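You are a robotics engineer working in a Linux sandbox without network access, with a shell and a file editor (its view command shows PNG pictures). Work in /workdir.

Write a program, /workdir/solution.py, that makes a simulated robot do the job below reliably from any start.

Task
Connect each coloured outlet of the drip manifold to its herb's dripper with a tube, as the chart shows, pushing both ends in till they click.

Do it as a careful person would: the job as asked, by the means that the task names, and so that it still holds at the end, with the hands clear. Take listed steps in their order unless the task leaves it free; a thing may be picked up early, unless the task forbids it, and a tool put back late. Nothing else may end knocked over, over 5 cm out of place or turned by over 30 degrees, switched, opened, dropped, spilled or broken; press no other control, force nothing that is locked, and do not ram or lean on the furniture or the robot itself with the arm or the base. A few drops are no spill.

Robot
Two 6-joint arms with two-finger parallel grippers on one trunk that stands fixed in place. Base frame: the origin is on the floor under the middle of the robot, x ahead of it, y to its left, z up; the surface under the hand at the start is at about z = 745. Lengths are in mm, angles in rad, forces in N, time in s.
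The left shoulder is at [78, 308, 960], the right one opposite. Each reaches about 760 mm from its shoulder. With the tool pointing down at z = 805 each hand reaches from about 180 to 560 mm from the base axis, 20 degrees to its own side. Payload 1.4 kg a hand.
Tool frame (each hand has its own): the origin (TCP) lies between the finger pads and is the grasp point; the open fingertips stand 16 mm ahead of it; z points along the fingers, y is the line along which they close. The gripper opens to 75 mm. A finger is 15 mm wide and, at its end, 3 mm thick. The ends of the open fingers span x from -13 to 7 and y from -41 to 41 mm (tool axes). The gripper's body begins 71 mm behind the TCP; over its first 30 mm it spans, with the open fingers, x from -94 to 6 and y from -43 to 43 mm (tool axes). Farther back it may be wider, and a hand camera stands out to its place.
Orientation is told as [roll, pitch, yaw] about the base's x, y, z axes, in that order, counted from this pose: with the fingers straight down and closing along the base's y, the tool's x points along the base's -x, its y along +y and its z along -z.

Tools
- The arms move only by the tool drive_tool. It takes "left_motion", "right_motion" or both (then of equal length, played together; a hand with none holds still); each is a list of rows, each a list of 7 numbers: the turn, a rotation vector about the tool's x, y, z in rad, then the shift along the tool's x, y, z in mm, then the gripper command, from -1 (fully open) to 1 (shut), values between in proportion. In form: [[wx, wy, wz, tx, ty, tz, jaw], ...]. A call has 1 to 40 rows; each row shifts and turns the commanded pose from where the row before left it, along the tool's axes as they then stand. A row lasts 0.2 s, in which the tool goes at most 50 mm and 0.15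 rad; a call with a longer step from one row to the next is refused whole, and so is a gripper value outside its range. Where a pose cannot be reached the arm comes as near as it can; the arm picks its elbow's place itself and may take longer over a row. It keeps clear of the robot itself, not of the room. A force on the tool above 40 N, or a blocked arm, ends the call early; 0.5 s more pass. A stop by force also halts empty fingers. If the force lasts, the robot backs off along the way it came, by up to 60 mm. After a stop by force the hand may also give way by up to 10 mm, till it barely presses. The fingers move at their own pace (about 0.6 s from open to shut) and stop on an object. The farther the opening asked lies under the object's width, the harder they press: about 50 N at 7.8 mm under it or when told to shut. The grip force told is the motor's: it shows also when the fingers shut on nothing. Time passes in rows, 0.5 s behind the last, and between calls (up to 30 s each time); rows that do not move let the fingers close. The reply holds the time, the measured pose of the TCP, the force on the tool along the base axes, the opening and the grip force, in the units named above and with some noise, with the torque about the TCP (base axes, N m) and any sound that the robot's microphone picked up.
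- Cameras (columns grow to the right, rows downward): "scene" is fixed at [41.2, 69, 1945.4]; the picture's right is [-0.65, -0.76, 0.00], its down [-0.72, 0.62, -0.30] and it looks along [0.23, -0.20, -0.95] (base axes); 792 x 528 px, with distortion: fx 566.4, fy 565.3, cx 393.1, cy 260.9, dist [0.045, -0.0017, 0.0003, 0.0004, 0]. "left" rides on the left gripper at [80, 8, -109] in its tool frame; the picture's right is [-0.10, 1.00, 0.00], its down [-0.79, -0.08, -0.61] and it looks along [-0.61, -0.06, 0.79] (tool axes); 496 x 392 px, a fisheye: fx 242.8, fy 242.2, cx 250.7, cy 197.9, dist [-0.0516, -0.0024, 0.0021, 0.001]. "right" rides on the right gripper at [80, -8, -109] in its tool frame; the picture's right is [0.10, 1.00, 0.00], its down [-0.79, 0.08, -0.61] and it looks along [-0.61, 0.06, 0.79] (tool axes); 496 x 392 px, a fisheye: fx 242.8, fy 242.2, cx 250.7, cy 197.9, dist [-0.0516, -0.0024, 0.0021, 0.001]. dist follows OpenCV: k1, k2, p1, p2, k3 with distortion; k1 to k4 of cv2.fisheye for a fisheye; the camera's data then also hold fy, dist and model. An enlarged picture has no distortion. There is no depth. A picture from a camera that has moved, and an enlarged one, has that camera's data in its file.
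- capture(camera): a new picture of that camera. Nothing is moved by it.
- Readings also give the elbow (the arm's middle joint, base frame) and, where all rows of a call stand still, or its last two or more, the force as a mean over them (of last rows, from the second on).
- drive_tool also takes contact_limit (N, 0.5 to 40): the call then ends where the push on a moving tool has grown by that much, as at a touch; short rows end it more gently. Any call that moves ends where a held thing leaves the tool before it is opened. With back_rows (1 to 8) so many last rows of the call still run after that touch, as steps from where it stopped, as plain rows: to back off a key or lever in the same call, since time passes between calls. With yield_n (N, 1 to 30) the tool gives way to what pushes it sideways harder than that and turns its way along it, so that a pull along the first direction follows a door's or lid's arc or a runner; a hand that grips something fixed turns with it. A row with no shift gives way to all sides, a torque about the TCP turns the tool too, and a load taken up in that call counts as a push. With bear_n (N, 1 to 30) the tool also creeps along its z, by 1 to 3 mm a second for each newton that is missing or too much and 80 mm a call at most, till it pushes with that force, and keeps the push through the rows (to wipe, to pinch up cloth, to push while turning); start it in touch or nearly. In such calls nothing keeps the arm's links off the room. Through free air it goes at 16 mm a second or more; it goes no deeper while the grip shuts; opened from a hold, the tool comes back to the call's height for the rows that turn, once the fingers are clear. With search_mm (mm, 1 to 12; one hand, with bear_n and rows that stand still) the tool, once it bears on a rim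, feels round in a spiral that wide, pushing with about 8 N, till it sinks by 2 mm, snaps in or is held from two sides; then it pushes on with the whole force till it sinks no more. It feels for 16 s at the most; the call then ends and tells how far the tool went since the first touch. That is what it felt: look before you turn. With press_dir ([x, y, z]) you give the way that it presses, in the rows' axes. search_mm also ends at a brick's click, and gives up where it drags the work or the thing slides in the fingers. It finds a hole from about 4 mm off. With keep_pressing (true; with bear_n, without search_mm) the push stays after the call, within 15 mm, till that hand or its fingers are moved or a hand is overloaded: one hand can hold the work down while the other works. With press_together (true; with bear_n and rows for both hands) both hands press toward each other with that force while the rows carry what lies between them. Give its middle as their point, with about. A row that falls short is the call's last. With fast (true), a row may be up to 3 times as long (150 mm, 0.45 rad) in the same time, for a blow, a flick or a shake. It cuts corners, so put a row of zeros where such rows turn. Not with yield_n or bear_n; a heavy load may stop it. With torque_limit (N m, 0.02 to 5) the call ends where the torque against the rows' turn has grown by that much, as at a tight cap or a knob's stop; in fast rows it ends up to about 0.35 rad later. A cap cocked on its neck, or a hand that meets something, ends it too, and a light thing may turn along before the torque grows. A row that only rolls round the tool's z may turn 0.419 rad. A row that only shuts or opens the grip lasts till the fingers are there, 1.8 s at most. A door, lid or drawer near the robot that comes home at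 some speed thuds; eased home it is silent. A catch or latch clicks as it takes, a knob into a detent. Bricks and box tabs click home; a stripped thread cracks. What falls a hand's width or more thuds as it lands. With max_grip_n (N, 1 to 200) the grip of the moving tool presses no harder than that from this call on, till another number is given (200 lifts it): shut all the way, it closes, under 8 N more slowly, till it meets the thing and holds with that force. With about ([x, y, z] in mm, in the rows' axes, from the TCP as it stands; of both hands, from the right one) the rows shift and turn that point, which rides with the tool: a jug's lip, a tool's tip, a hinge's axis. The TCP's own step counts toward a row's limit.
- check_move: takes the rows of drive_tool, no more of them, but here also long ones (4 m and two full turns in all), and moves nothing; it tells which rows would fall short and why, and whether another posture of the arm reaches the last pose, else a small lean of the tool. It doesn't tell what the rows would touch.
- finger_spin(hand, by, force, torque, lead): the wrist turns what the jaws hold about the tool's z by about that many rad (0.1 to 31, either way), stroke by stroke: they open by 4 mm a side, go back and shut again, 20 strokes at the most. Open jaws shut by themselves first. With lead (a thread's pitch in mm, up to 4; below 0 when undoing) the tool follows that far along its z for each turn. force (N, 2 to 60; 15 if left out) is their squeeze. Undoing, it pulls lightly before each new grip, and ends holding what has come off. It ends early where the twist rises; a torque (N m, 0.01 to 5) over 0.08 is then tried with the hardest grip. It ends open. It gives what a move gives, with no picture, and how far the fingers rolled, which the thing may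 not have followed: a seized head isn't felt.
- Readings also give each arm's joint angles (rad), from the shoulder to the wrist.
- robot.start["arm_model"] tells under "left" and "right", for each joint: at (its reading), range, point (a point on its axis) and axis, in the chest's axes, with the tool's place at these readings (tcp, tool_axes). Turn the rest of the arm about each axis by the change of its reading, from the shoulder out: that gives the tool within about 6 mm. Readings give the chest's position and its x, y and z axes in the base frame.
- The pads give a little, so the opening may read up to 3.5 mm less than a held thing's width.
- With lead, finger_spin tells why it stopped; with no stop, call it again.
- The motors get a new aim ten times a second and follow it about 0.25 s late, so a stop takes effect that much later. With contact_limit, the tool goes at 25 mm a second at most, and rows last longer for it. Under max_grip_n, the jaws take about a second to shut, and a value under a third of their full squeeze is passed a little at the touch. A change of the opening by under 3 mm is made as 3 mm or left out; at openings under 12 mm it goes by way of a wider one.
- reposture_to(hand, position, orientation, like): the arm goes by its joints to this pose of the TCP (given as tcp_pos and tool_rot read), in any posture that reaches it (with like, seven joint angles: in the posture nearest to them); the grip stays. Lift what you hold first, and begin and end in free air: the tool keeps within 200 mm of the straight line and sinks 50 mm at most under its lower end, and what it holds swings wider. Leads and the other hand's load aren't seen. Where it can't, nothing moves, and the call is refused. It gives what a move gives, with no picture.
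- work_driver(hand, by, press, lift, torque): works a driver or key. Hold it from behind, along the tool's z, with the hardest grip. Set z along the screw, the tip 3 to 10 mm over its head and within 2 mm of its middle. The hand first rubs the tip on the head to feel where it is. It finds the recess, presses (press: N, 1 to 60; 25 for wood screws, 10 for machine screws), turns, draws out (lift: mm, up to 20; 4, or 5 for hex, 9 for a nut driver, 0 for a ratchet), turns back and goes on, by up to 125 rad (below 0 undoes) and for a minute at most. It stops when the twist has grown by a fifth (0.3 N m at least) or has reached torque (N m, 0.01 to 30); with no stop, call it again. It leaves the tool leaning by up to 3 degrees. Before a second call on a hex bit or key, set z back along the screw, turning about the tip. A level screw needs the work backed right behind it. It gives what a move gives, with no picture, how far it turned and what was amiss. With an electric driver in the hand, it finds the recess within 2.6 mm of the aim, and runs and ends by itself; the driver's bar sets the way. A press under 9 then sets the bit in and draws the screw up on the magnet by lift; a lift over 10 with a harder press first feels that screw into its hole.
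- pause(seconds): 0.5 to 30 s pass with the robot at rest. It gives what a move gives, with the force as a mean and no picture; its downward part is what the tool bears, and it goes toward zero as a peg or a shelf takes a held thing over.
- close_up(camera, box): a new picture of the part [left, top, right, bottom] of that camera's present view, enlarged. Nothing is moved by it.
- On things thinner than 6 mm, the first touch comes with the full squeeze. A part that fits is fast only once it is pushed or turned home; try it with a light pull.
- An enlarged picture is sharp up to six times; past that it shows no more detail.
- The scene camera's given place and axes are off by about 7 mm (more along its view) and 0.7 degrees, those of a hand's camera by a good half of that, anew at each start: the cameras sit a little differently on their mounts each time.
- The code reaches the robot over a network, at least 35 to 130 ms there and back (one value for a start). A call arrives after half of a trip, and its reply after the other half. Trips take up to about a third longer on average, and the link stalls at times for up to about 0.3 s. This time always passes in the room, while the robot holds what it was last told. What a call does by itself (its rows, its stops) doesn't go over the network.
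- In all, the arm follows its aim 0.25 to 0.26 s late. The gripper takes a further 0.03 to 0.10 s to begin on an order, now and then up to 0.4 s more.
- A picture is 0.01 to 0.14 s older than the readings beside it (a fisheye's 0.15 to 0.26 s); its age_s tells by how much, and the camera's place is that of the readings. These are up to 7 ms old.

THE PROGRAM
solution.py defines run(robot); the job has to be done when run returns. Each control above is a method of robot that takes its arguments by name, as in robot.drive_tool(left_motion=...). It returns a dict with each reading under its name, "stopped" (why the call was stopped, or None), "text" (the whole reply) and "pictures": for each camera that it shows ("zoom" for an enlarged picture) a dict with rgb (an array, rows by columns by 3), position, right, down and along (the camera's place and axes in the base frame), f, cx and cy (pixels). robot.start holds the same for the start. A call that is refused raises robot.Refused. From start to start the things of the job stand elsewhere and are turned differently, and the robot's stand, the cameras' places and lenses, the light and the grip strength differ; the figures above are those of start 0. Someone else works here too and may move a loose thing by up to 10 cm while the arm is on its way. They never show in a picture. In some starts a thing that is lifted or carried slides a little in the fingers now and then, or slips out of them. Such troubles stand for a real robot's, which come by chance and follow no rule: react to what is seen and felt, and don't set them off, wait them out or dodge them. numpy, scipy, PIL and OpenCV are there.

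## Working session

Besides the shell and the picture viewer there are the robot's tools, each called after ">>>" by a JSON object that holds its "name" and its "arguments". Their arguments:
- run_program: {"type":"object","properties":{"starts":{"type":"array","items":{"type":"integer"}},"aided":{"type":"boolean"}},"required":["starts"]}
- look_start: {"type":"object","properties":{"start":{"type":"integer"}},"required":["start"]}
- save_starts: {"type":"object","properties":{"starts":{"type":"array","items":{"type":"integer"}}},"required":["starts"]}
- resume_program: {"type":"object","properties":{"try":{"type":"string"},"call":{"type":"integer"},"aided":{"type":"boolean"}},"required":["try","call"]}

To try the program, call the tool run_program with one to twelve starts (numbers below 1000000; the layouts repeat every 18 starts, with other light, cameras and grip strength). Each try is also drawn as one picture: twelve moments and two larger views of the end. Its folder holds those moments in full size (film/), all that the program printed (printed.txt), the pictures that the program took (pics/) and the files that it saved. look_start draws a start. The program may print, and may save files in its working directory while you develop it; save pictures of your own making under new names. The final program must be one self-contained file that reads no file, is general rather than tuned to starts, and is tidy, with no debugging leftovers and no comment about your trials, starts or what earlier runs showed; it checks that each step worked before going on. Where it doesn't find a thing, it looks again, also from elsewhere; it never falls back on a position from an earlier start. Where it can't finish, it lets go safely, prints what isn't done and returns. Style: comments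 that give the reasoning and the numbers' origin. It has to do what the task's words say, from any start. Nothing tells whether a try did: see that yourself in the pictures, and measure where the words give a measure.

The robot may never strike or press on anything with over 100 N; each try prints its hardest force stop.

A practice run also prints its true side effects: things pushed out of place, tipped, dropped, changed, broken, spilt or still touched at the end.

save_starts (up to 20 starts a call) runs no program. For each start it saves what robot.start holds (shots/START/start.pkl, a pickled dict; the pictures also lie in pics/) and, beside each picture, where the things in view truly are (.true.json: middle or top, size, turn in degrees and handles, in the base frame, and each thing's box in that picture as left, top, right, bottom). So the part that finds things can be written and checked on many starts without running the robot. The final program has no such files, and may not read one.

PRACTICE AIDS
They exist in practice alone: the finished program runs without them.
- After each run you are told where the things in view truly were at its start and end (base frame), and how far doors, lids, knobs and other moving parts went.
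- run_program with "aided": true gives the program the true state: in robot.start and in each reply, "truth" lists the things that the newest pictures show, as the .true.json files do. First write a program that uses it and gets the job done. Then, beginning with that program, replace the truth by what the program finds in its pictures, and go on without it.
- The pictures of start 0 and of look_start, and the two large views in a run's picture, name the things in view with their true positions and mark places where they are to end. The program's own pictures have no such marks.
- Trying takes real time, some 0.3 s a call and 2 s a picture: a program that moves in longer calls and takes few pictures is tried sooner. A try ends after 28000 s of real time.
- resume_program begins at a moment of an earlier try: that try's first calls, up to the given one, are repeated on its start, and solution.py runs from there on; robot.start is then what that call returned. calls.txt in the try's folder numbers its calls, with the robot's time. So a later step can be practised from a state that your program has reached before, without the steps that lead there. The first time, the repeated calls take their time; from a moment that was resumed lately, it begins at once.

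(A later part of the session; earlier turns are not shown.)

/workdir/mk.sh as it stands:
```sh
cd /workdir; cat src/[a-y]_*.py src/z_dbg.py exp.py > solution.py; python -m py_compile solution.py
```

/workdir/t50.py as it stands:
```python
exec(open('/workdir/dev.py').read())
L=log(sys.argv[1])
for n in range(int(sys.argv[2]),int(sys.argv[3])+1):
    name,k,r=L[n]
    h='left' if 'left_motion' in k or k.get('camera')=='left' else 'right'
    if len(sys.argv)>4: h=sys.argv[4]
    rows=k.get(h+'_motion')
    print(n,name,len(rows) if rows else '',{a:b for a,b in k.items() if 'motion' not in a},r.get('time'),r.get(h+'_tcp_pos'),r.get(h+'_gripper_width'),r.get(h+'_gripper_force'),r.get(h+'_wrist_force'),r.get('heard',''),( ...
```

```bash
cd /workdir; cat src/z_dbg.py; cat res.py; cat b1.py; cat lg.sh
```

```text
import pickle, time as _time
np.set_printoptions(precision=1, suppress=True, linewidth=200)
LOG = []; NOTES = []; TEXT = []; SNAPS = {}
import builtins
def print(*a): TEXT.append(' '.join(map(str, a)))
def say(*a):
    print(*a)
    if any(k in str(a[0]) for k in ('TROUBLE','AGAIN','RELAY','MOVE','recover','END','POP','READ')): builtins.print(*a)
class Enough(Exception): pass
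class Spy:
    def __init__(s, robot, pics=False):
        s._r = robot; s.start = robot.start; s.Refused = robot.Refused; s._pics = pics; s.truth = []; s.n = 0; s.t = 0; s.box = None; s.grip = None; s.troubles = 0; s.job = None
        LOG.append(('start', {}, dict(robot.start)))
    def __getattr__(s, name):
        def f(**k):
            if s.job is not None: SNAPS[s.n] = pickle.dumps(snap(s.job))
            r = getattr(s._r, name)(**k); s.n += 1; s.t = r.get('time', s.t)
            if 'truth' in r: s.truth = r['truth']
            if 'left_gripper_force' in r: s.grip = (r['left_gripper_force'], r['right_gripper_force'])
            LOG.append((name, k, {a: b for a, b in r.items() if s._pics or a != 'pictures'}))
            odd = [f'{a}={b}' for a, b in r.items() if (a == 'stopped' and b) or not (a.startswith(('left_', 'right_', 'chest')) or a in ('stopped', 'text', 'pictures', 'time', 'truth') or 'allow a turn' in a)]
            odd = [o for o in odd if not o.startswith(('taken', 'stopped in row', 'stops so far')) and 'times; it has' not in o]
            if odd and name != 'check_move': print('     #', s.n, str(odd)[:260])
            return r
        return f
    def film(s):
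        if s.box: note('scene', View(s.close_up(camera='scene', box=s.box)['pictures']['zoom']))
    def hanging(s, arm):
        if not s.truth: return
        s.capture(camera='scene'); R=tool_axes(azimuth_of(-arm.pose.R[:,0]))
        print('  hanging', [((np.array(t['centre'])-arm.pose.t)@R*[-1,1,-1]).round().tolist()+[t['centre'][2]] for t in s.truth if 'conn' in t['name'] and 60<norm((np.array(t['centre'])-arm.pose.t)[:2])<260 and abs(t['centre'][2]-752)>1.5 and t['centre'][2] not in (807,855)])
    def trouble(s):
        s.troubles += 1
        if s.troubles > MAX_TROUBLES: raise Enough()
    def near(s, p):
        c = [t for t in s.truth if 'conn' in t['name']]
        if not c: return None
        t = min(c, key=lambda t: norm(np.array(t['centre']) - p)); return t['centre'], t.get('yaw'), t.get('tilt')
def note(tag, view, **k):
    d = dict(view.__dict__); d.pop('soft'); d['rgb'] = cv2.imencode('.png', view.rgb)[1]
    NOTES.append((tag, len(LOG) - 1, d, {a: ((b.t, b.R) if isinstance(b, Pose) else [(c.t, c.R) for c in b] if a == 'conns' else b) for a, b in k.items()}))
def save_log():
    open('dbg.txt', 'w').write('\n'.join(TEXT))
    pickle.dump(LOG, open('log.pkl', 'wb')); pickle.dump(NOTES, open('notes.pkl', 'wb')); pickle.dump(SNAPS, open('snaps.pkl', 'wb'))

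def plain(x):
    if isinstance(x, Pose): return ('#Pose', x.t, x.R)
    if isinstance(x, Stand): return ('#Stand', *x)
    if isinstance(x, Arm): return ('#Arm', x.hand)
    if isinstance(x, list): return [plain(a) for a in x]
    if isinstance(x, dict): return {k: plain(a) for k, a in x.items()}
    return x
def unplain(x, J):
    if isinstance(x, tuple) and x and isinstance(x[0], str) and x[0][0] == '#':
        return Pose(*x[1:]) if x[0] == '#Pose' else Stand(*x[1:]) if x[0] == '#Stand' else J.arms[HANDS.index(x[1])]
    if isinstance(x, list): return [unplain(a, J) for a in x]
    if isinstance(x, dict): return {k: unplain(a, J) for k, a in x.items()}
    return x
def snap(J):
    own = lambda o, *but: plain({k: v for k, v in o.__dict__.items() if k not in but})
    if J.room is None: return None
    return dict(job=own(J, 'robot', 'arms', 'room'), arms=[own(a, 'robot', 'kin', 'lens', 'calibration') for a in J.arms],
                room=own(J.room, 'calibration'), cal=own(J.room.calibration), box=J.robot.box, n=J.robot.n)
def restore(robot, start, S):
    for p in start['pictures'].values(): p['rgb'] = np.zeros(p['rgb'], np.uint8)
    robot.start = start; J = Job(robot); J.room = Room(Calibration(Pose(0 * UP)))
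    J.__dict__.update(unplain(S['job'], J)); J.room.__dict__.update(unplain(S['room'], J)); J.room.calibration.__dict__.update(S['cal'])
    for a, d in zip(J.arms, S['arms']): a.__dict__.update(unplain(d, J)); a.calibration = J.room.calibration
    robot.box = S['box']; robot.n = S['n']; robot.job = J; LOG[:] = [('start', {}, {})] * (S['n'] + 1)
    return J

def watch(J, arm, top):
    was = J.held; n = len(TEXT); t = J.see_both(arm, J.stand.socket, top, [was, was.nudged(np.r_[0, 0, 0, 0, -12 * DEG, 0], PINCH)]); del TEXT[n:]
    h = J.held; d = slant_of(h) - slant_of(was); Q = np.array([[np.cos(d), np.sin(d)], [-np.sin(d), np.cos(d)]])
    c = np.linalg.solve(np.eye(2) - Q, h.t[::2] - Q @ was.t[::2]) if abs(d) > 0.02 else np.zeros(2)
    print(f'       -> slant {slant_of(h) / DEG:.1f} lat {h.z[1] / DEG:.1f} over {overhang_of(h):.1f} offset {offset_of(h):.1f} centre', c, 'tip', tool_axes(J.stand.yaw).T @ ((arm.pose @ h)(TIP) - t) * [-1, 1, -1], f'lean {lean_of(arm.pose.R) / DEG:.1f}', J.robot.near(arm.pose.t))
Job.watch = watch
# python res.py RUN:START CALL body.py  -> solution.py that resumes with the job's state as J
exec(open('/workdir/dev.py').read()); exec(open('/workdir/src/z_dbg.py').read())
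import base64, zlib, copy
r,N,body=sys.argv[1],int(sys.argv[2]),sys.argv[3]
cache=f'/workdir/v/snap_{r}_{N}.pkl'
if os.path.exists(cache): st,S=pickle.load(open(cache,'rb'))
else:
    L=log(r); st=L[0][2]
    if os.path.exists(rundir(r)+'/snaps.pkl'):
        S=pickle.loads(pickle.load(open(rundir(r)+'/snaps.pkl','rb'))[N])
        if not st: st=start(int(rundir(r).split('start')[1].split('_')[0]))
    else:
        class R: pass
        rb=R(); rb.start=st; rb.n=N; J=Job(rb); NT={n:(t,v,k) for t,n,v,k in notes(r,lambda x:x[1]<=N and x[0] in('survey','zone','rig','both'),raw=True)}
        first=[v for v in NT.values() if v[2].get('rig')][0][2]['rig']; J.room=Room(Calibration(Pose([*first.t[:2],TABLE]))); lags={a:[] for a in J.arms}
        for a in J.arms: a.calibration=J.room.calibration
        for n in range(1,N+1):
            name,k,rep=L[n]
            for a in J.arms:
                if a.hand+'_motion' in k:
                    J.working=a; a.take_readings(rep)
                    for row in k[a.hand+'_motion']: a.aim=a.aim@Pose(row[3:6],rot(np.array(row[:3]))); a.jaw=row[6]
                    sh=re.search(r'short by ([\d.]+) mm', rep['text'])
                    if rep['stopped'] or (sh and float(sh[1])>0): a.aim=a.read
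                    elif sh: a.aim=Pose(a.aim.t,a.read.R)
                    elif norm(a.force)<2.5: lags[a].append(a.kin.joints(a.aim.t,a.aim.R)-a.q)
            if n in NT and NT[n][2].get('rig'):
                t,d,kk=NT[n]; a=J.working
                if t=='both': J.held=kk['tool'].inverse()@kk['conn']; continue
                v=mkview(d); f=locate_rig(v,kk['rig'],2,0.5,None)
                if f: J.room.calibration.learn(a,f[0].inverse()@Pose(v.position,v.axes),f[2])
        for a in J.arms: a.droop=np.median(lags[a][-14:],0); a.clicks=a.pops=0
        rb.box=[k['box'] for name,k,_ in L if name=='close_up' and k['camera']=='scene'][0]
        S=snap(J)
    st={k:v for k,v in st.items() if k!='truth'}; st['pictures']={k:dict(p,rgb=p['rgb'].shape) for k,p in st['pictures'].items()}
    pickle.dump((st,S),open(cache,'wb'))
blob=base64.b85encode(zlib.compress(pickle.dumps((st,S)))).decode()
src=''.join(open(f).read() for f in sorted(glob.glob('/workdir/src/[a-z]_*.py')))
open('/workdir/solution.py','w').write(src+f'''
MAX_TROUBLES=8
def run(robot):
    import base64, zlib
    robot=Spy(robot); J=restore(robot,*pickle.loads(zlib.decompress(base64.b85decode({blob!r}))))
    try: body(J,J.working,robot)
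    except Enough: pass
    finally: save_log()
'''+open(body).read())
LIGHT_GRIP, MOST_PUSH, WATCH = 8, 12, True
def body(J,arm,robot):
    J.stand=Stand(6,63*DEG,43*DEG); top=J.find_top(arm,6)
    try:
        for _ in range(2):
            J.pivot(arm,top,45*DEG if slant_of(J.held)>60*DEG else 28*DEG,20*DEG,5.5); print('offset',offset_of(J.held))
            if slant_of(J.held)<30*DEG: break
    except Trouble as t: print(t)
    robot.film()
    builtins.print('\n'.join(TEXT))
# sh lg.sh run_start from to : compact log
cut -c1-${4:-170} runs/$1/dbg.txt | grep -v "^ *# [0-9]* \[.stops so far" | sed -n "$2,$3p" | grep -v "socket q 0.[6-9]\|socket q 1" | sed 's/\.0,/,/g; s/\.0\]/]/g; s/np.float64//g; s/; the commanded pose is.*//; s/  */ /g; s/left hand out of reach, approached as far as the arm can/OOR/; s/right hand out of reach, approached as far as the arm can/OOR/'
```

```bash
cd /workdir; sed -i "s/job=own(J, 'robot', 'arms', 'room')/job=own(J, 'robot', 'arms', 'room', 'reading')/" src/z_dbg.py; sh mk.sh; cat src/e_read.py
```

```text
# ---------------------------------------------------------------- reading the chart

# The chart leans back by 30 degrees. Its own frame has the origin on the table under the middle between its top dots,
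# and x away from the reader. Each dot is followed by a dash and a herb's name.
CHART_RIGHT, CHART_DOWN = -EY, -np.sin(30 * DEG) * EX - np.cos(30 * DEG) * UP
DOT_RADIUS, LINE_PITCH, NAME_FROM, NAME_TO = 15.5, 37.5, 39., 180.
DOTS = np.array([[0, 102.5 - 205 * (i // 4), 212.] + (i % 4) * LINE_PITCH * CHART_DOWN for i in range(COUNT)])
LABELS = SOCKETS[COUNT:] * [0, 1, 0] + [75, 0, 61]      # on the planter before each dripper, 68 by 24 mm


def on_chart(radius, count):
    angles = np.arange(count) * 2 * np.pi / count
    return radius * (np.outer(np.cos(angles), CHART_RIGHT) + np.outer(np.sin(angles), CHART_DOWN))


def chart_outline(hidden):
    def outline(view, pose):
        ring = on_chart(DOT_RADIUS, 16)
        points = pose(np.vstack([dot + ring for dot in DOTS]))
        tangents = np.tile(np.roll(ring, 4, 0) / DOT_RADIUS, (COUNT, 1)) @ pose.R.T
        return [(points, tangents, 1. * ~hidden(view, points) if hidden else np.ones(len(points)), None)]
    return outline


def search_chart(view, rig):
    """The chart's pose somewhere behind the planter, as coloured dots on light paper, and how clear they are."""
    corner, cell = rig([240, -400, 0]), 3.

    def dot_likeness(height):
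        at = lambda offsets: np.stack([np.log(view.flatten(corner + UP * height + offset, cell * EX, cell * EY, 130, 267) + 25)
                                       for offset in offsets])
        face, paper = at(on_chart(8, 5)), at(on_chart(23, 8)[1::2])
        rough = lambda samples: np.linalg.norm(samples - samples.mean(0), axis=3).mean(0)
        step = paper.mean(0) - face.mean(0)
        return np.sqrt(np.clip(np.minimum(np.ptp(step, axis=2), step.max(2)) - 1.5 * rough(face) - 1.5 * rough(paper), 0, 1))

    maps, best = {height: dot_likeness(height) for height in set(DOTS[:, 2])}, (-np.inf, None)
    for yaw in np.arange(-30, 31, 1.5) * DEG:
        total = np.mean([shifted(maps[dot[2]], *(rot(UP * yaw) @ dot / cell)[:2]) for dot in DOTS], 0)
        j, i = np.unravel_index(total.argmax(), total.shape)
        if total[j, i] > best[0]:
            best = float(total[j, i]), Pose(corner + cell * np.array([i, j, 0]), rot(UP * yaw))
    return best[1], best[0]


def fit_chart(view, chart, hidden=None):
    middle = chart(DOTS.mean(0))
    reaches = np.array([7, 5, 3, 2, 1.5]) * view.pixels_per_mm(middle)
    return fit_edges([view], chart_outline(hidden), chart, middle, spread(10, 3), reaches)[:2]


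def patch(view, pose, middle, down, width, height, hidden):
    """How light a rectangle of this pose is, seen square-on at two pixels a mm; None unless all of it shows."""
    right, down, middle = pose.R @ -EY, pose.R @ down, pose(middle)
    corner = middle - width / 2 * right - height / 2 * down
    points = np.array([corner + a * right + b * down for a in np.linspace(2, width - 2, 12) for b in (3, height - 3)])
    if not view.shows(points, 0).all() or (hidden and hidden(view, points).any()):
        return None
    return view.flatten(corner, right / 2, down / 2, int(2 * width), int(2 * height)).mean(2)


def cut_out(name):
    """The word in a line of the chart, with a narrow border and with the shadows taken off the paper."""
    paper = cv2.GaussianBlur(cv2.dilate(name, np.ones((15, 15))), (0, 0), 5)
    ink = 1 - name / paper
    inked = ink >= 0.55 * ink[:, :100].max()
    columns = np.flatnonzero(inked.any(0))
    columns = columns[:np.argmax(np.r_[np.diff(columns), 99] > 16) + 1]      # a wider gap ends the word
    rows = np.flatnonzero(inked[:, columns].any(1))
    return (1 - ink)[max(rows[0] - 4, 0):rows[-1] + 5, max(columns[0] - 3, 0):columns[-1] + 4]


def word_match(word, label):
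    """At best 1. The labels have the chart's type, scaled till the word is 52 to 61 mm wide."""
    sizes = [(width, round(width * word.shape[0] / word.shape[1])) for width in range(104, 129, 2)]
    scaled = [cv2.GaussianBlur(cv2.resize(word, size, interpolation=cv2.INTER_AREA), (0, 0), 1) for size in sizes]
    return max((cv2.matchTemplate(label, s, cv2.TM_CCOEFF_NORMED).max() for s in scaled if len(s) <= len(label)), default=0)


def tint(view, points):
    colour = np.median(view.sample(view.project(points)), 0)
    return colour / (colour.max() + 1e-6)


def assignment(merits):
    """The best one-to-one choice of a column for each row, its least merit, and by how much it beats any other."""
    rows, columns = linear_sum_assignment(-merits)
    others = [merits - 10 * np.outer(rows == i, rows == columns[i]) for i in rows]
    lead = merits[rows, columns].sum() - max(other[linear_sum_assignment(-other)].sum() for other in others)
    return columns, merits[rows, columns].min(), lead


class Reading:
    """Gathers what pictures show of chart, outlets and labels, till that tells which outlet feeds which dripper."""

    def __init__(self):
        self.dots, self.names, self.outlets, self.labels = ([[] for _ in range(COUNT)] for _ in range(4))

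    def see_chart(self, view, chart, hidden=None):
        for i, dot in enumerate(DOTS):
            name = patch(view, chart, dot + (NAME_FROM + NAME_TO) / 2 * CHART_RIGHT, CHART_DOWN, NAME_TO - NAME_FROM, 30, hidden)
            if name is not None and patch(view, chart, dot, CHART_DOWN, 20, 20, hidden) is not None:
                self.names[i].append(cut_out(name))
                self.dots[i].append(tint(view, chart(dot + on_chart(7, 8))))

    def see_outlets(self, view, rig, hidden):
        for i, top in enumerate(SOCKETS[:COUNT]):
            ring = rig(top + 7.5 * np.array([heading(a) for a in np.arange(0, 360, 45) * DEG]))
            if view.shows(ring).all() and not hidden(view, ring).any() and unit(view.position - ring[0])[2] > 0.5:
                self.outlets[i].append(tint(view, ring))

    def see_labels(self, view, rig, hidden):
        for i, middle in enumerate(LABELS):
            label = patch(view, rig, middle, -UP, 76, 30, hidden)
            if label is not None:
                self.labels[i].append(label)

    def pairs(self):
        """Each outlet with its dripper, or None while there is any doubt."""
        if not all(self.dots + self.outlets + self.labels):
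            return None
        dots, outlets = (np.array([np.median(tints, 0) for tints in things]) for things in (self.dots, self.outlets))
        lines, colour_match, colour_lead = assignment(-np.linalg.norm(outlets[:, None] - dots, axis=2))
        drippers, match, lead = assignment(np.array([[max(word_match(*both) for both in itertools.product(names, labels))
                                                      for labels in self.labels] for names in self.names]))
        say('READ', lines, drippers, np.round([colour_match, colour_lead, match, lead], 2).tolist())  #dbg
        if colour_match < -0.5 or colour_lead < 0.15 or match < 0.6 or lead < 0.25:
            return None
        return [(outlet, COUNT + int(drippers[line])) for outlet, line in enumerate(lines)]
```

>>> {"name": "run_program", "arguments": {"starts": [0,7], "aided": true}}

```text
start 0: the program ran to its end; ended at 1614 s after 1122 calls; force stops 0; side effects: none; picture: runs/040_start0/film.png
truly, at the start (base frame, mm): drip tube middle [465.0, 140.0, 749.0]; tube connector middle [311.0, 96.0, 752.0], turned -74.0 degrees; tube connector middle [619.0, 182.0, 752.0], turned -75.0 degrees; drip tube middle [449.0, -487.0, 749.0]; tube connector middle [289.0, -492.0, 752.0], turned -88.0 degrees; tube connector middle [609.0, -481.0, 752.0], turned -88.0 degrees; drip tube middle [371.0, 148.0, 749.0]; tube connector middle [212.0, 133.0, 752.0], turned -85.0 degrees; tube connector middle [528.0, 179.0, 752.0], turned -77.0 degrees; drip tube middle [449.0, -537.0, 749.0]; tube connector middle [290.0, -554.0, 752.0], turned -84.0 degrees; tube connector middle [609.0, -520.0, 752.0], turned -84.0 degrees; drip tube middle [478.0, 215.0, 749.0]; tube connector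 middle [318.0, 202.0, 752.0], turned -85.0 degrees; tube connector middle [637.0, 227.0, 752.0], turned -85.0 degrees; drip tube middle [446.0, -629.0, 749.0]
truly, at the end (base frame, mm): drip tube middle [315.0, -224.0, 895.0]; tube connector middle [385.0, -274.0, 855.0], turned 174.0 degrees; tube connector middle [280.0, -144.0, 807.0], turned 2.0 degrees; drip tube middle [315.0, -380.0, 901.0]; tube connector middle [385.0, -422.0, 855.0], turned 139.0 degrees; tube connector middle [280.0, -312.0, 807.0], turned 25.0 degrees; drip tube middle [323.0, -31.0, 889.0]; tube connector middle [385.0, 22.0, 855.0], turned 13.0 degrees; tube connector middle [280.0, -88.0, 807.0], turned 34.0 degrees; drip tube middle [335.0, -375.0, 902.0]; tube connector middle [385.0, -348.0, 855.0], turned 167.0 degrees; tube connector middle [280.0, -368.0, 807.0], turned 175.0 degrees; drip tube middle [338.0, -43.0, 911.0]; tube connector middle [280.0, -32.0, 807.0], turned -44.0 degrees; tube connector middle [385.0, -52.0, 855.0], turned -45.0 degrees; drip tube middle [363.0, -238.0, 864.0]
READ [0 1 2 3 4 5 6] [1 0 4 2 3 6 5] [-0.13, 0.53, 0.83, 0.62]
  AGAIN a pose is out of reach 96
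MOVE right 138
TROUBLE the hand does not get down to the connector 155
MOVE right 162
TROUBLE the connector is not where it was seen 164
RELAY right 7.468901115668198 178
RELAY right 9.420596822173627 238
RELAY right 9.101956118946633 278
TROUBLE a pose is out of reach 894
END 14 cpu 93

start 7: the program ran to its end; ended at 1159 s after 858 calls; force stops 1, the hardest at 40 N; side effects: none; picture: runs/040_start7/film.png
truly, at the start (base frame, mm): drip tube middle [458.0, 89.0, 749.0]; tube connector middle [302.0, 54.0, 752.0], turned -77.0 degrees; tube connector middle [615.0, 124.0, 752.0], turned -77.0 degrees; drip tube middle [479.0, -575.0, 749.0]; tube connector middle [322.0, -543.0, 752.0], turned -102.0 degrees; tube connector middle [635.0, -608.0, 752.0], turned -102.0 degrees; drip tube middle [375.0, 132.0, 749.0]; tube connector middle [217.0, 118.0, 752.0], turned -91.0 degrees; tube connector middle [530.0, 170.0, 752.0], turned -73.0 degrees; drip tube middle [375.0, -606.0, 749.0]; tube connector middle [215.0, -599.0, 752.0], turned -92.0 degrees; tube connector middle [535.0, -613.0, 752.0], turned -93.0 degrees; drip tube middle [456.0, 175.0, 749.0]; tube connector middle [301.0, 137.0, 752.0], turned -77.0 degrees; tube connector middle [612.0, 211.0, 752.0], turned -76.0 degrees; drip tube middle [438.0, -673.0, 749.0]
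truly, at the end (base frame, mm): drip tube middle [309.0, -283.0, 872.0]; tube connector middle [385.0, -324.0, 855.0], turned -179.0 degrees; tube connector middle [280.0, -194.0, 807.0], turned -26.0 degrees; drip tube middle [344.0, -401.0, 899.0]; tube connector middle [385.0, -472.0, 855.0], turned 137.0 degrees; tube connector middle [280.0, -362.0, 807.0], turned 119.0 degrees; drip tube middle [329.0, -92.0, 890.0]; tube connector middle [385.0, -29.0, 855.0], turned 5.0 degrees; tube connector middle [280.0, -138.0, 807.0], turned 3.0 degrees; drip tube middle [331.0, -421.0, 912.0]; tube connector middle [385.0, -398.0, 855.0], turned 166.0 degrees; tube connector middle [280.0, -418.0, 808.0], turned 148.0 degrees; drip tube middle [368.0, -224.0, 878.0]; tube connector middle [280.0, -250.0, 807.0], turned 175.0 degrees; tube connector middle [385.0, -176.0, 856.0], turned 16.0 degrees; drip tube middle [366.0, -289.0, 868.0]
READ [0 1 2 3 4 5 6] [1 0 4 2 3 6 5] [-0.09, 0.49, 0.66, 0.63]
  AGAIN stopped in row 3 (right hand): the force on the tool passed its limit at 40 N (the readings are from after the stop); the commanded pose is now the measured one 256
TROUBLE stopped in row 3 (right hand): the force on the tool passed its limit at 40 N (the readings are from after the stop); the commanded pose is now the measured one 257
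END 14 cpu 49
```

```bash
cd /workdir; cp -r src old/src_040; for r in 040_start0 040_start7; do echo == $r; grep -n "TUBE\|E2\|plugged\|AGAIN\|TROUBLE\|MOVE\|RELAY\|REGRASP\|put down\|recover\|inspect" runs/$r/dbg.txt | cut -c1-150; done
```

```text
== 040_start0
4:TUBE (3, 9) left [9.6 7. ] [-29.3 433.    6.5] 41 78.3
40:  AGAIN a pose is out of reach 96
59:  plugged 9 n=123 t=201.1
62: E2 left 138 landed 142 err -8 tilt 21 askew -159 cost inf
63:MOVE right 138
74:TROUBLE the hand does not get down to the connector 155
76: E2 left 162 landed 215 err 16 tilt 41 askew 72 cost inf
77:MOVE right 162
80:TROUBLE the connector is not where it was seen 164
83: E2 left 178 landed 215 err 1 tilt 59 askew 71 cost inf
84:RELAY right 7.468901115668198 178
109:  plugged 3 n=213 t=342.4
117:RELAY right 9.420596822173627 238
138:  plugged 3 n=269 t=429.9
140: E2 left 278 landed 256 err 1 tilt 57 askew 35 cost inf
141:RELAY right 9.101956118946633 278
166:  plugged 9 n=313 t=500.2
169: E2 left 326 landed 229 err -15 tilt 12 askew 8 cost 6.1
206:  plugged 3 n=377 t=602.3
207:TUBE (4, 10) right [inf 5.2] [  -0.7 -419.8    6.2] 379 605.6
242:  plugged 4 n=427 t=671.0
244: E2 right 433 landed 242 err -2 tilt 51 askew -15 cost 1.7
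277:  plugged 10 n=479 t=738.4
278:TUBE (2, 11) right [11.2  3.9] [ 19.4 297.5   6.3] 481 741.7
320:  plugged 11 n=541 t=828.9
322: E2 right 548 landed 237 err -6 tilt 50 askew -5 cost 1.2
355:  plugged 2 n=594 t=899.1
356:TUBE (0, 8) left [3. 1.] [ 26.3 405.3   6.2] 596 902.3
396:  plugged 0 n=653 t=983.3
398: E2 left 659 landed 266 err 6 tilt 60 askew 4 cost 0.5
431:  plugged 8 n=706 t=1051.0
432:TUBE (6, 12) right [inf 1.4] [   2.1 -354.3    6.2] 708 1054.1
475:  plugged 12 n=763 t=1135.1
477: E2 right 770 landed 228 err 2 tilt 50 askew -18 cost 0.5
510:  plugged 6 n=813 t=1193.0
511:TUBE (1, 7) right [11.8  5.1] [-79.7 335.8   6.3] 815 1196.0
550:  plugged 7 n=869 t=1270.5
552: E2 right 874 landed 231 err -8 tilt 44 askew -7 cost 5.2
563:  REGRASP 0.0 892
565:TROUBLE a pose is out of reach 894
567: E2 left 902 landed 255 err 0 tilt 72 askew -5 cost 5.5
623:  plugged 1 n=975 t=1423.3
624:TUBE (5, 13) right [inf 3.5] [   1.  -290.8    6.3] 977 1426.3
632:  REGRASP 13.0 987
637:  REGRASP 13.0 996
681:  plugged 13 n=1056 t=1529.8
683: E2 right 1061 landed 236 err -3 tilt 48 askew 2 cost 2.7
719:  plugged 5 n=1112 t=1600.9
720:  inspect 0 1.0
721:  inspect 1 1.0
722:  inspect 2 0.9166666666666666
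723:  inspect 3 0.9166666666666666
724:  inspect 7 1.0
725:  inspect 8 1.0
726:  inspect 9 1.0
727:  inspect 10 1.0
728:  inspect 4 0.8333333333333334
729:  inspect 5 1.0
730:  inspect 6 0.8333333333333334
731:  inspect 11 0.8333333333333334
732:  inspect 12 1.0
733:  inspect 13 1.0
== 040_start7
4:TUBE (3, 9) right [inf 7.1] [ 11.2 387.    6.5] 39 69.2
42:  plugged 3 n=90 t=146.7
46: E2 right 101 landed 263 err -7 tilt 50 askew -37 cost 0.7
79:  plugged 9 n=147 t=219.6
80:TUBE (4, 10) right [inf 5.7] [ -10.7 -436.1    6.5] 149 222.5
117:  plugged 4 n=203 t=305.0
119: E2 right 209 landed 250 err 5 tilt 71 askew -22 cost 2.8
151:  AGAIN stopped in row 3 (right hand): the force on the tool passed its limit at 40 N (the readings are from after the stop); the commanded pose i
152:TROUBLE stopped in row 3 (right hand): the force on the tool passed its limit at 40 N (the readings are from after the stop); the commanded pose i
153:TUBE (2, 11) right [15.2  4.4] [ 13.  305.    6.4] 261 377.9
191:  plugged 11 n=316 t=455.0
193: E2 right 323 landed 238 err -7 tilt 52 askew 8 cost 2.3
232:  plugged 2 n=380 t=535.3
233:TUBE (0, 8) left [3.  1.3] [-83.6 445.6   6.4] 382 538.0
279:  plugged 0 n=451 t=628.3
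281: E2 left 458 landed 265 err 11 tilt 63 askew 9 cost 0.8
314:  plugged 8 n=508 t=698.0
315:TUBE (6, 12) right [inf  1.] [ -73.5 -347.5    6.4] 510 701.0
354:  plugged 12 n=559 t=767.0
356: E2 right 565 landed 211 err 3 tilt 31 askew -14 cost 0.4
391:  plugged 6 n=614 t=833.3
392:TUBE (1, 7) right [12.4  5.2] [-72.3 371.5   6.4] 616 836.1
427:  plugged 7 n=665 t=897.4
429: E2 left 670 landed 247 err -11 tilt 61 askew 1 cost 5.4
478:  plugged 1 n=740 t=1006.0
479:TUBE (5, 13) right [inf 4.7] [  34.1 -289.6    6.3] 742 1008.7
517:  plugged 13 n=794 t=1084.6
519: E2 right 799 landed 234 err -4 tilt 49 askew 2 cost 4.2
555:  plugged 5 n=848 t=1147.2
556:  inspect 0 0.9166666666666666
557:  inspect 1 0.8333333333333334
558:  inspect 2 0.6666666666666666
559:  inspect 3 0.9166666666666666
560:  inspect 7 1.0
561:  inspect 8 1.0
562:  inspect 9 1.0
563:  inspect 10 1.0
564:  inspect 4 0.9166666666666666
565:  inspect 5 1.0
566:  inspect 6 1.0
567:  inspect 11 1.0
568:  inspect 12 1.0
569:  inspect 13 1.0
```

View /workdir/runs/040_start7/film.png

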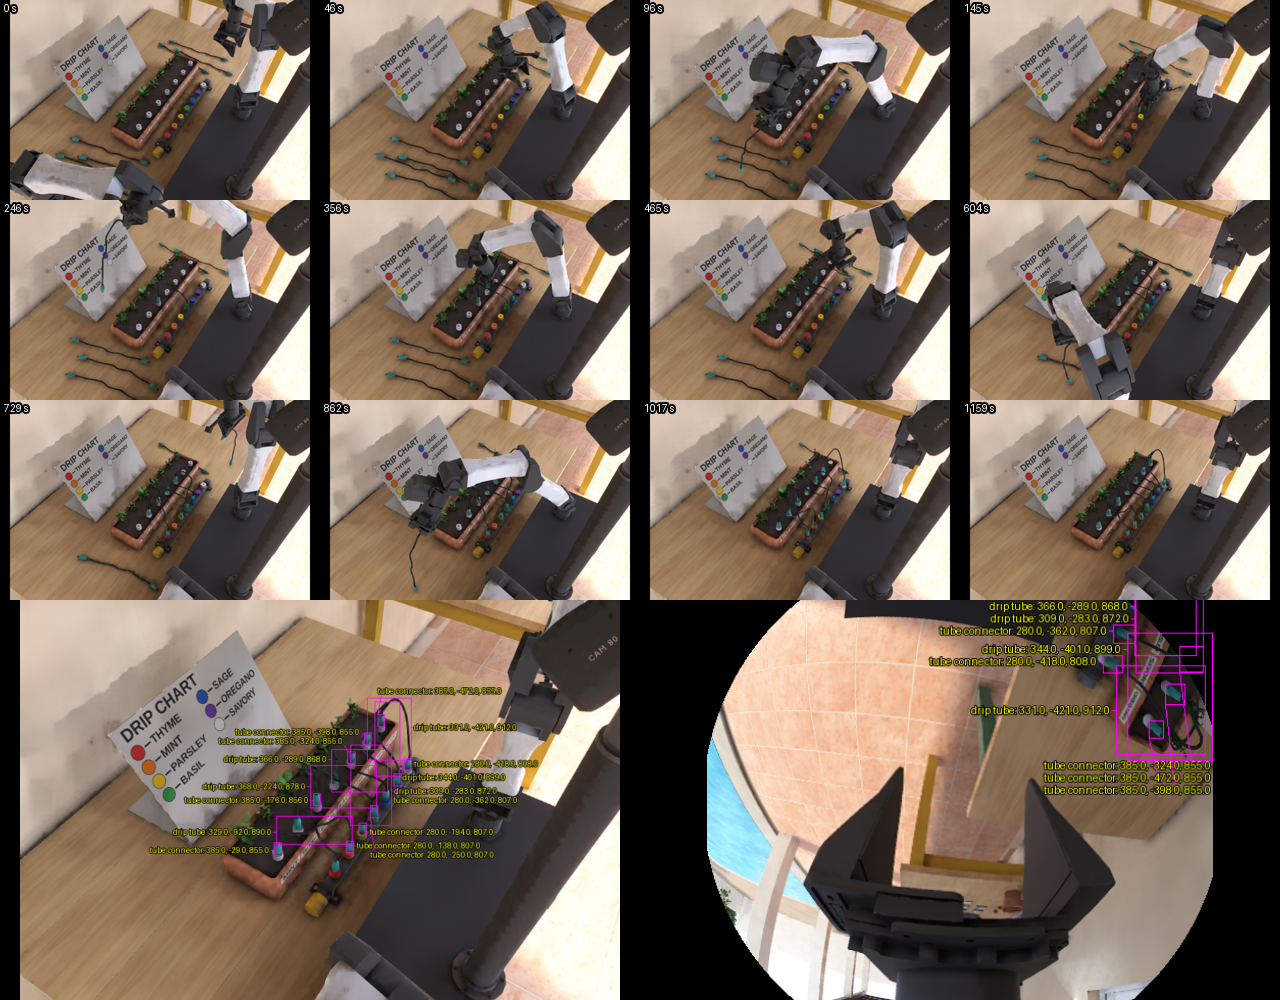

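```bash
cd /workdir; sh lg.sh 040_start7 135 153 200; python t50.py 040:7 248 260 right; echo; sh lg.sh 040_start0 1 170 170
```

```text
 pivot push 4.5 short -0.5 tilt -19/-18 off [-0. -0.5 1.7] give 3.2 (0.1, 11.0)
 held slant 30.2 lat 0.4 face [ 7.7 1.1 25.9] over 19.9 q 0.92 tilt 15.5 w 12.9 ([280, -250, 807], 175, 2)
 carry 10 yaw -91 az -151 lean 30 n=236 need 159
 held slant 31.0 lat 0.1 face [ 6.6 -1.1 27.4] over 20.6 q 0.67 tilt 1.3 w 12.8 ([385, -177, 856], 17, 3)
 held slant 29.2 lat 0.6 face [ 6. 0.1 26.1] over 19.3 q 0.75 tilt 2.0 w 12.8 ([385, -177, 856], 17, 3)
 entry drop 0.0 ([385, -177, 856], 17, 3)
 held slant 29.4 lat -0.3 face [ 5.7 -0.3 27.3] over 20.2 q 0.55 tilt 0.9 w 12.8 ([385, -177, 856], 17, 3)
 socket q 0.58 [-0.6 -2.2 -2.2] tip [-0.9 6.3 -0.3]
 touch: top-tip [ 1.3 -6.3 -0. ] moved [ 0.6 0.1 -0.8] ([385, -177, 856], 17, 3)
 entry drop 3.2 ([385, -177, 856], 16, 3)
 press 15.0 [-1.7 -1.2 13.8] ([385, -177, 856], 16, 3)
 press 22.0 [-0.7 -1.4 20.4] ([385, -177, 856], 16, 3)
 # 255 ['stopped=stopped in row 3 (right hand): the force on the tool passed its limit at 40 N (the readings are from after the stop)
 AGAIN stopped in row 3 (right hand): the force on the tool passed its limit at 40 N (the readings are from after the stop)
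TROUBLE stopped in row 3 (right hand): the force on the tool passed its limit at 40 N (the readings are from after the stop)
TUBE (2, 11) right [15.2 4.4] [ 13. 305. 6.4] 261 377.9
248 close_up  {'camera': 'right', 'box': [198, 115, 300, 216]} None None None None None  
249 drive_tool 4 {} 364.9 [390.1, -242.5, 886.8] 12.8 56.2 [-0.6, 0.6, -1.7]  
250 drive_tool 2 {} 365.8 [383.3, -244.0, 885.5] 12.8 56.3 [2.2, -0.1, 0.0]  
251 drive_tool 2 {} 366.8 [383.1, -242.7, 884.5] 12.8 56.1 [0.6, 0.2, -0.3]  
252 drive_tool 8 {} 369.0 [382.3, -241.8, 877.6] 12.8 55.9 [-1.0, -0.9, 5.9]  
253 drive_tool 3 {} 370.2 [382.2, -241.4, 875.2] 12.8 55.6 [-1.7, -1.2, 13.8]  
254 drive_tool 3 {} 371.4 [382.1, -240.2, 872.7] 12.8 56.3 [-0.7, -1.4, 20.4]  
255 drive_tool 3 {} 372.5 [381.9, -241.9, 872.0] 12.8 56.0 [2.5, 0.6, 2.6] snap stopped in row 3 (right hand): the force on the tool passed 
256 drive_tool 2 {} 373.5 [382.7, -242.3, 871.6] 12.8 56.2 [0.6, -0.4, 3.5]  
257 close_up  {'camera': 'scene', 'box': [206, 25, 677, 496]} None None None None None  
258 close_up  {'camera': 'scene', 'box': [206, 25, 677, 496]} None None None None None  
259 drive_tool 1 {} 374.7 [383.1, -240.6, 871.0] 25.9 0.6 [-0.6, -0.1, 0.9]  
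260 drive_tool 6 {} 376.5 [385.1, -238.7, 926.9] 25.8 0.0 [-0.4, -0.7, 0.3]  

rig [ 292. -186. 745.]
READ [0 1 2 3 4 5 6] [1 0 4 2 3 6 5] [-0.13, 0.53, 0.83, 0.62]
loose [(-79, 335, 7, 6), (21, 296, 7, 18), (-29, 433, 7, 15), (28, 404, 7, 7), (-3, -421, 7, -1), (-1, -292, 7, 4), (1, -355, 7, 8)]
TUBE (3, 9) left [9.6 7. ] [-29.3 433. 6.5] 41 78.3
 grasp slant 76 twist -0 roll 0 lean -14 open 34 back 16
 rest q 0.98 tilt 91 az -165 [-19. 436. 5.5] ([318, 202, 752], -85, 90)
 grasp slant 76 twist -0 roll 0 lean -15 open 34 back 16
 rest q 1.02 tilt 91 az -165 [-19.3 435.9 5.3] ([318, 202, 752], -85, 90)
 rest q 0.83 tilt 91 az -165 [-19.9 435.5 6.3] ([318, 202, 752], -85, 90)
 miss 5.7 [ 6. -0.1 -0.6] [ 0. -0.5 0.5]
 rest q 0.77 tilt 91 az -166 [-19.6 434.3 6.6] ([318, 202, 752], -85, 90)
 miss 2.1 [ 2.6 -1.5 -1.8] [0.3 0.6 2. ]
 rest q 0.75 tilt 91 az -165 [-19.8 434.6 6.7] ([318, 202, 752], -85, 90)
 miss 0.5 [ 1. 0.5 -2.4] [0.4 0.1 2.4]
 held slant 77.2 lat 0.4 face [15.3 -0.4 12. ] over 16.8 q 0.66 tilt 91.3 w 13.0 ([318, 202, 752], -85, 90)
 carry 0 yaw -100 az -100 lean 37 n=58 
 lower out 300 height 340 far [-11.3 -15.4 269.7] launch 0.66 -110
 hanging []
 held slant 77.2 lat 0.1 face [15.8 -0.9 15.4] over 18.1 q 0.71 tilt 40.5 w 13.0 ([311, 96, 752], -74, 90)
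 pivot push 3.0 short 4.1 tilt 36/-12 off [-0. -0.7 -0.2] give 4.8 (12.2, 0.1)
 pivot push 3.9 short 4.3 tilt 32/-12 off [ 0. -0.3 -0.6] give 4.8 (12.5, 0.0)
 pivot push 4.7 short 4.5 tilt 28/-12 off [-0. -0.1 -0.9] give 4.8 (12.1, 0.0)
 pivot push 5.7 short 2.1 tilt 18/-12 off [ 0. -0.1 -1.4] give 4.7 (12.1, 0.0)
 pivot push 6.1 short -6.0 tilt -8/-12 off [-0. 0.6 -2.8] give 4.8 (9.8, 0.1)
 pivot push 4.9 short -5.1 tilt -23/-12 off [0. 0.7 1.5] give 4.7 (9.1, 0.1)
 held slant 10.3 lat -0.2 face [ 0.8 -1.1 28.8] over 20.8 q 0.90 tilt 26.5 w 12.7 ([311, 96, 752], -74, 90)
 pivot push 3.0 short -1.6 tilt 2/-4 off [ 0. 2.4 -0.4] give 5.1 (12.7, 0.1)
 pivot push 2.7 short 1.4 tilt -1/-4 off [0. 2.4 1.3] give 5.2 (12.8, 0.0)
 held slant 23.5 lat -0.0 face [ 5.2 -1.3 27.9] over 20.7 q 0.82 tilt 4.9 w 12.7 ([311, 96, 752], -74, 90)
 carry 9 yaw -110 az -115 lean 24 n=86 
 lower out 140 height 303 far [ 91.3 -147.2 232.1] launch 0.66 -142
 hanging []
 held slant 23.4 lat 0.1 face [ 5.7 -1.6 28.5] over 21.4 q 0.74 tilt 0.4 w 12.7 ([311, 96, 752], -74, 90)
 held slant 21.0 lat 0.3 face [ 7.7 -2.7 26.7] over 20.5 q 0.74 tilt 2.4 w 12.7 ([311, 96, 752], -74, 90)
 AGAIN a pose is out of reach 96
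 held slant 22.5 lat 0.1 face [ 5.3 -1.7 28.8] over 21.6 q 0.75 tilt 7.1 w 12.7 ([311, 96, 752], -74, 90)
 carry 9 yaw -80 az -95 lean 22 n=100 
 lower out 140 height 302 far [121.9 35.9 231.1] launch 0.44 -108
 hanging []
 held slant 23.8 lat -0.1 face [ 5.5 -1.3 28.4] over 21.3 q 0.80 tilt 1.3 w 12.7 ([311, 96, 752], -74, 90)
 held slant 23.8 lat -0.0 face [ 5.3 -1.2 28.9] over 21.7 q 0.82 tilt 0.8 w 12.7 ([311, 96, 752], -74, 90)
 entry drop 0.0 ([311, 96, 752], -74, 90)
 held slant 24.8 lat 0.1 face [ 4.8 -1.4 29.7] over 22.1 q 0.85 tilt 0.9 w 12.7 ([311, 96, 752], -74, 90)
 touch: top-tip [-0.5 -6.8 -0. ] moved [-1.1 -0.5 -2.7] ([311, 96, 752], -74, 90)
 entry drop 3.7 ([311, 96, 752], -74, 90)
 press 15.0 [ 1. -2.2 15. ] ([311, 96, 752], -74, 90)
 # 121 ['heard=snap']
 press 22.0 [ 2.1 -0.6 20.3] ([311, 96, 752], -74, 90)
 held slant 24.2 lat -0.2 face [ 4.4 -2.7 29.1] over 21.5 q 0.75 tilt 0.8 w 12.7 ([311, 96, 752], -74, 90)
 plugged 9 n=123 t=201.1
 candidates [(2.5, 77, -22, 33)]
 candidates [(2.5, 77, -22, 33), (1.4, 83, -66, 73)]
 E2 left 138 landed 142 err -8 tilt 21 askew -159 cost inf
MOVE right 138
 grasp slant 21 twist 0 roll 5 lean 1 open 34 back 48
 rest q 0.70 tilt 50 az 46 [ 91.6 -66.3 80.8] ([289, -492, 752], -88, 90)
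 grasp slant 38 twist 0 roll 22 lean -8 open 34 back 48
 rest q 0.68 tilt 55 az 39 [ 91.1 -66. 79.2] ([289, -492, 752], -88, 90)
 rest q 0.69 tilt 92 az 28 [ 95.2 -61.8 83. ] ([289, -492, 752], -88, 90)
 miss -3.1 [ 0.6 -15. 16.3] [-1. -0.7 0.8]
 rest q 0.89 tilt 127 az 18 [ 85. -67.4 90.6] ([289, -492, 752], -88, 90)
 miss -13.0 [ -1.8 -11.5 11.6] [0.3 0.8 1. ]
 rest q 0.97 tilt 137 az 3 [ 78.4 -72.7 88.3] ([289, -492, 752], -88, 90)
 miss -15.2 [ -0.9 -12.5 10.7] [-12.9 -3.2 20.8]
TROUBLE the hand does not get down to the connector 155
 candidates [(1, 132, -140, 83)]
 E2 left 162 landed 215 err 16 tilt 41 askew 72 cost inf
MOVE right 162
 grasp slant 7 twist -0 roll -19 lean 44 open 34 back 13
 rest q -0.28 tilt 41 az -9 [ 125.5 -138.4 90.8] ([289, -492, 752], -88, 90)
TROUBLE the connector is not where it was seen 164
 candidates [(1.2, 137, -139, 72)]
 candidates [(1.2, 137, -139, 73), (13.9, 27, 404, 6)]
 E2 left 178 landed 215 err 1 tilt 59 askew 71 cost inf
RELAY right 7.468901115668198 178
 held slant 21.2 lat 0.5 face [ 2.4 0.4 23.5] over 15.6 q 0.82 tilt 0.6 w 13.0 ([318, 202, 752], -85, 90)
 # 186 ['heard=pop']
 held slant 21.4 lat -0.2 face [ 2.8 -0.3 24.1] over 16.4 q 0.90 tilt 0.2 w 13.0 ([318, 202, 752], -85, 90)
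 carry 3 yaw -80 az -105 lean 21 n=188 
 lower out 300 height 301 far [-101. -182.3 230.4] launch 0.82 -80
 hanging []
 held slant 17.2 lat 0.1 face [ 3.4 -0.2 22. ] over 14.7 q 0.70 tilt 4.2 w 13.0 ([311, 96, 752], -74, 90)
 held slant 20.8 lat 0.3 face [ 2.3 0.4 23.8] over 16.0 q 0.79 tilt 3.4 w 13.0 ([311, 96, 752], -74, 90)
 entry drop 0.0 ([311, 96, 752], -74, 90)
 held slant 20.9 lat -0.1 face [ 2.8 0.1 24.2] over 16.5 q 0.85 tilt 0.4 w 13.0 ([311, 96, 752], -74, 90)
 touch: top-tip [ 1.6 -8.1 -0. ] moved [-0. -0.3 -1.4] ([311, 96, 752], -74, 90)
 entry drop 0.0 ([311, 96, 752], -74, 90)
 held slant 21.2 lat 0.1 face [ 2.1 0.1 24.3] over 16.3 q 0.76 tilt 0.5 w 13.0 ([311, 96, 752], -74, 90)
 touch: top-tip [ 0.3 -2.8 0. ] moved [-0.2 0.6 0.4] ([311, 96, 752], -74, 90)
 entry drop 2.8 ([311, 96, 752], -74, 90)
 press 15.0 [-0.2 -1.1 11.4] ([311, 96, 752], -74, 90)
 # 211 ['heard=snap']
 press 22.0 [ 0.7 0.9 13.9] ([311, 96, 752], -74, 90)
 held slant 21.2 lat -0.0 face [ 2.5 0.1 24. ] over 16.2 q 0.83 tilt 0.5 w 13.0 ([289, -492, 752], -88, 90)
 plugged 3 n=213 t=342.4
 candidates [(11, -2, -293, 6), (14.8, -2, -355, 6)]
 candidates [(11, -2, -293, 6), (14.8, -1, -355, 6)]
 candidates [(11, -2, -293, 6), (14.8, -1, -355, 6), (14.6, -3, -355, 6), (10.9, -3, -292, 6)]
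 candidates [(11, -2, -293, 6), (14.8, -1, -355, 6), (14.6, -3, -355, 6), (10.9, -3, -292, 6), (11.1, -4, -291, 6), (14.7, -4, -353, 6), (20.2, 29, 402, 6), (13.9, -77
 candidates [(11, -2, -293, 6), (14.8, -1, -355, 6), (14.6, -3, -355, 6), (10.9, -3, -292, 6), (11.1, -4, -291, 6), (14.7, -4, -353, 6), (20.2, 29, 402, 6), (13.9, -77
 candidates [(11, -2, -293, 6), (14.8, -1, -355, 6), (14.6, -3, -355, 6), (10.9, -3, -292, 6), (11.1, -4, -291, 6), (14.7, -4, -353, 6), (20.2, 29, 402, 6), (13.9, -77
 candidates [(11, -2, -293, 6), (14.8, -1, -355, 6), (14.6, -3, -355, 6), (10.9, -3, -292, 6), (11.1, -4, -291, 6), (14.7, -4, -353, 6), (20.2, 29, 402, 6), (13.9, -77
RELAY right 9.420596822173627 238
 held slant 20.2 lat 0.7 face [ 3.8 0.2 23.6] over 16.3 q 0.76 tilt 0.9 w 13.0 ([289, -492, 752], -88, 90)
 # 246 ['heard=pop']
 held slant 20.9 lat -0.0 face [ 3.6 0.3 24.1] over 16.7 q 0.81 tilt 0.5 w 12.7 ([289, -492, 752], -88, 90)
 carry 3 yaw 100 az 100 lean 21 n=248 
 lower out 300 height 301 far [-28.1 192.7 229.9] launch 0.82 100
 hanging []
 held slant 20.9 lat -0.1 face [ 4. 1.4 23.6] over 16.3 q 0.79 tilt 0.2 w 12.7 ([311, 96, 752], -74, 90)
 held slant 20.8 lat 0.0 face [ 3.8 1.6 23.7] over 16.4 q 0.89 tilt 0.4 w 12.7 ([311, 96, 752], -74, 90)
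 entry drop 0.0 ([311, 96, 752], -74, 90)
 held slant 20.5 lat -0.0 face [ 4.4 1.5 23.2] over 16.2 q 0.86 tilt 0.6 w 12.7 ([289, -492, 752], -88, 90)
 touch: top-tip [ 1.7 -3.5 -0. ] moved [-0. 0.6 -1.4] ([311, 96, 752], -74, 90)
 entry drop 3.2 ([311, 96, 752], -74, 90)
 press 15.0 [-0.2 0.8 11.7] ([289, -492, 752], -88, 90)
 # 267 ['heard=snap']
 press 22.0 [ 0.5 1.4 17.1] ([289, -492, 752], -88, 90)
 held slant 20.7 lat -0.1 face [ 4. 1.2 23.5] over 16.3 q 0.83 tilt 0.3 w 12.7 ([311, 96, 752], -74, 90)
 plugged 3 n=269 t=429.9
 candidates [(0.8, -41, 253, 7), (13.9, -78, 334, 6), (14.6, 22, 295, 6), (13, 1, -344, 6), (20.2, -4, -407, 6), (9.5, 0, -284, 6)]
 E2 left 278 landed 256 err 1 tilt 57 askew 35 cost inf
RELAY right 9.101956118946633 278
 held slant 27.8 lat -0.1 face [ 6.9 1.3 22.6] over 16.6 q 0.67 tilt 1.5 w 13.0 ([311, 96, 752], -74, 90)
 # 287 ['heard=pop']
 held slant 30.0 lat -0.2 face [ 6.5 1.5 23.3] over 17.0 q 0.86 tilt 0.9 w 12.7 ([311, 96, 752], -74, 90)
 carry 9 yaw 110 az 110 lean 30 n=289 
 lower out 300 height 307 far [ 57.9 263.7 236.6] launch 0.75 118
 hanging []
 held slant 30.2 lat -0.2 face [ 6.1 1.3 24.2] over 17.6 q 0.88 tilt 0.4 w 12.7 ([312, 92, 752], -75, 90)
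 held slant 31.0 lat -0.4 face [ 6.5 1.1 24.7] over 18.1 q 0.81 tilt 0.6 w 12.7 ([312, 92, 752], -75, 90)
 entry drop 0.0 ([312, 92, 752], -75, 90)
 held slant 30.2 lat -0.1 face [ 6.5 1.3 23.9] over 17.5 q 0.83 tilt 0.6 w 12.7 ([312, 92, 752], -75, 90)
 touch: top-tip [ 1. -5.7 -0. ] moved [-0.5 0.4 -1.1] ([312, 92, 752], -75, 90)
 entry drop 1.5 ([312, 92, 752], -75, 90)
 held slant 30.3 lat 0.0 face [ 6.5 1.4 24. ] over 17.7 q 0.86 tilt 0.3 w 12.7 ([312, 92, 752], -75, 90)
 touch: top-tip [0.6 0.7 1.5] moved [-0. 0.1 -0.1] ([312, 92, 752], -75, 90)
 entry drop 3.1 ([312, 92, 752], -75, 90)
 press 15.0 [-0.6 0.2 12.9] ([312, 92, 752], -75, 90)
 # 311 ['heard=snap']
 press 22.0 [-0.6 1.1 19. ] ([312, 92, 752], -75, 90)
 held slant 29.4 lat -0.2 face [ 6.1 1.5 24.2] over 17.6 q 0.72 tilt 1.0 w 12.7 ([312, 92, 752], -75, 90)
 plugged 9 n=313 t=500.2
 candidates [(8.8, 261, 380, 6), (14.1, 29, 404, 6), (11.1, 350, 387, 6), (7.7, 23, 291, 6), (2.8, 97, 296, 8), (4.5, -65, 332, 8)]
 candidates [(8.8, 261, 380, 6), (14.1, 29, 404, 6), (11.1, 350, 387, 6), (7.7, 23, 291, 6), (2.8, 97, 296, 8), (4.5, -65, 332, 8), (8.7, 262, 378, 6), (7.6, 24, 290, 6)
 E2 left 326 landed 229 err -15 tilt 12 askew 8 cost 6.1
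 grasp slant 51 twist -11 roll 12 lean 39 open 34 back 16
```

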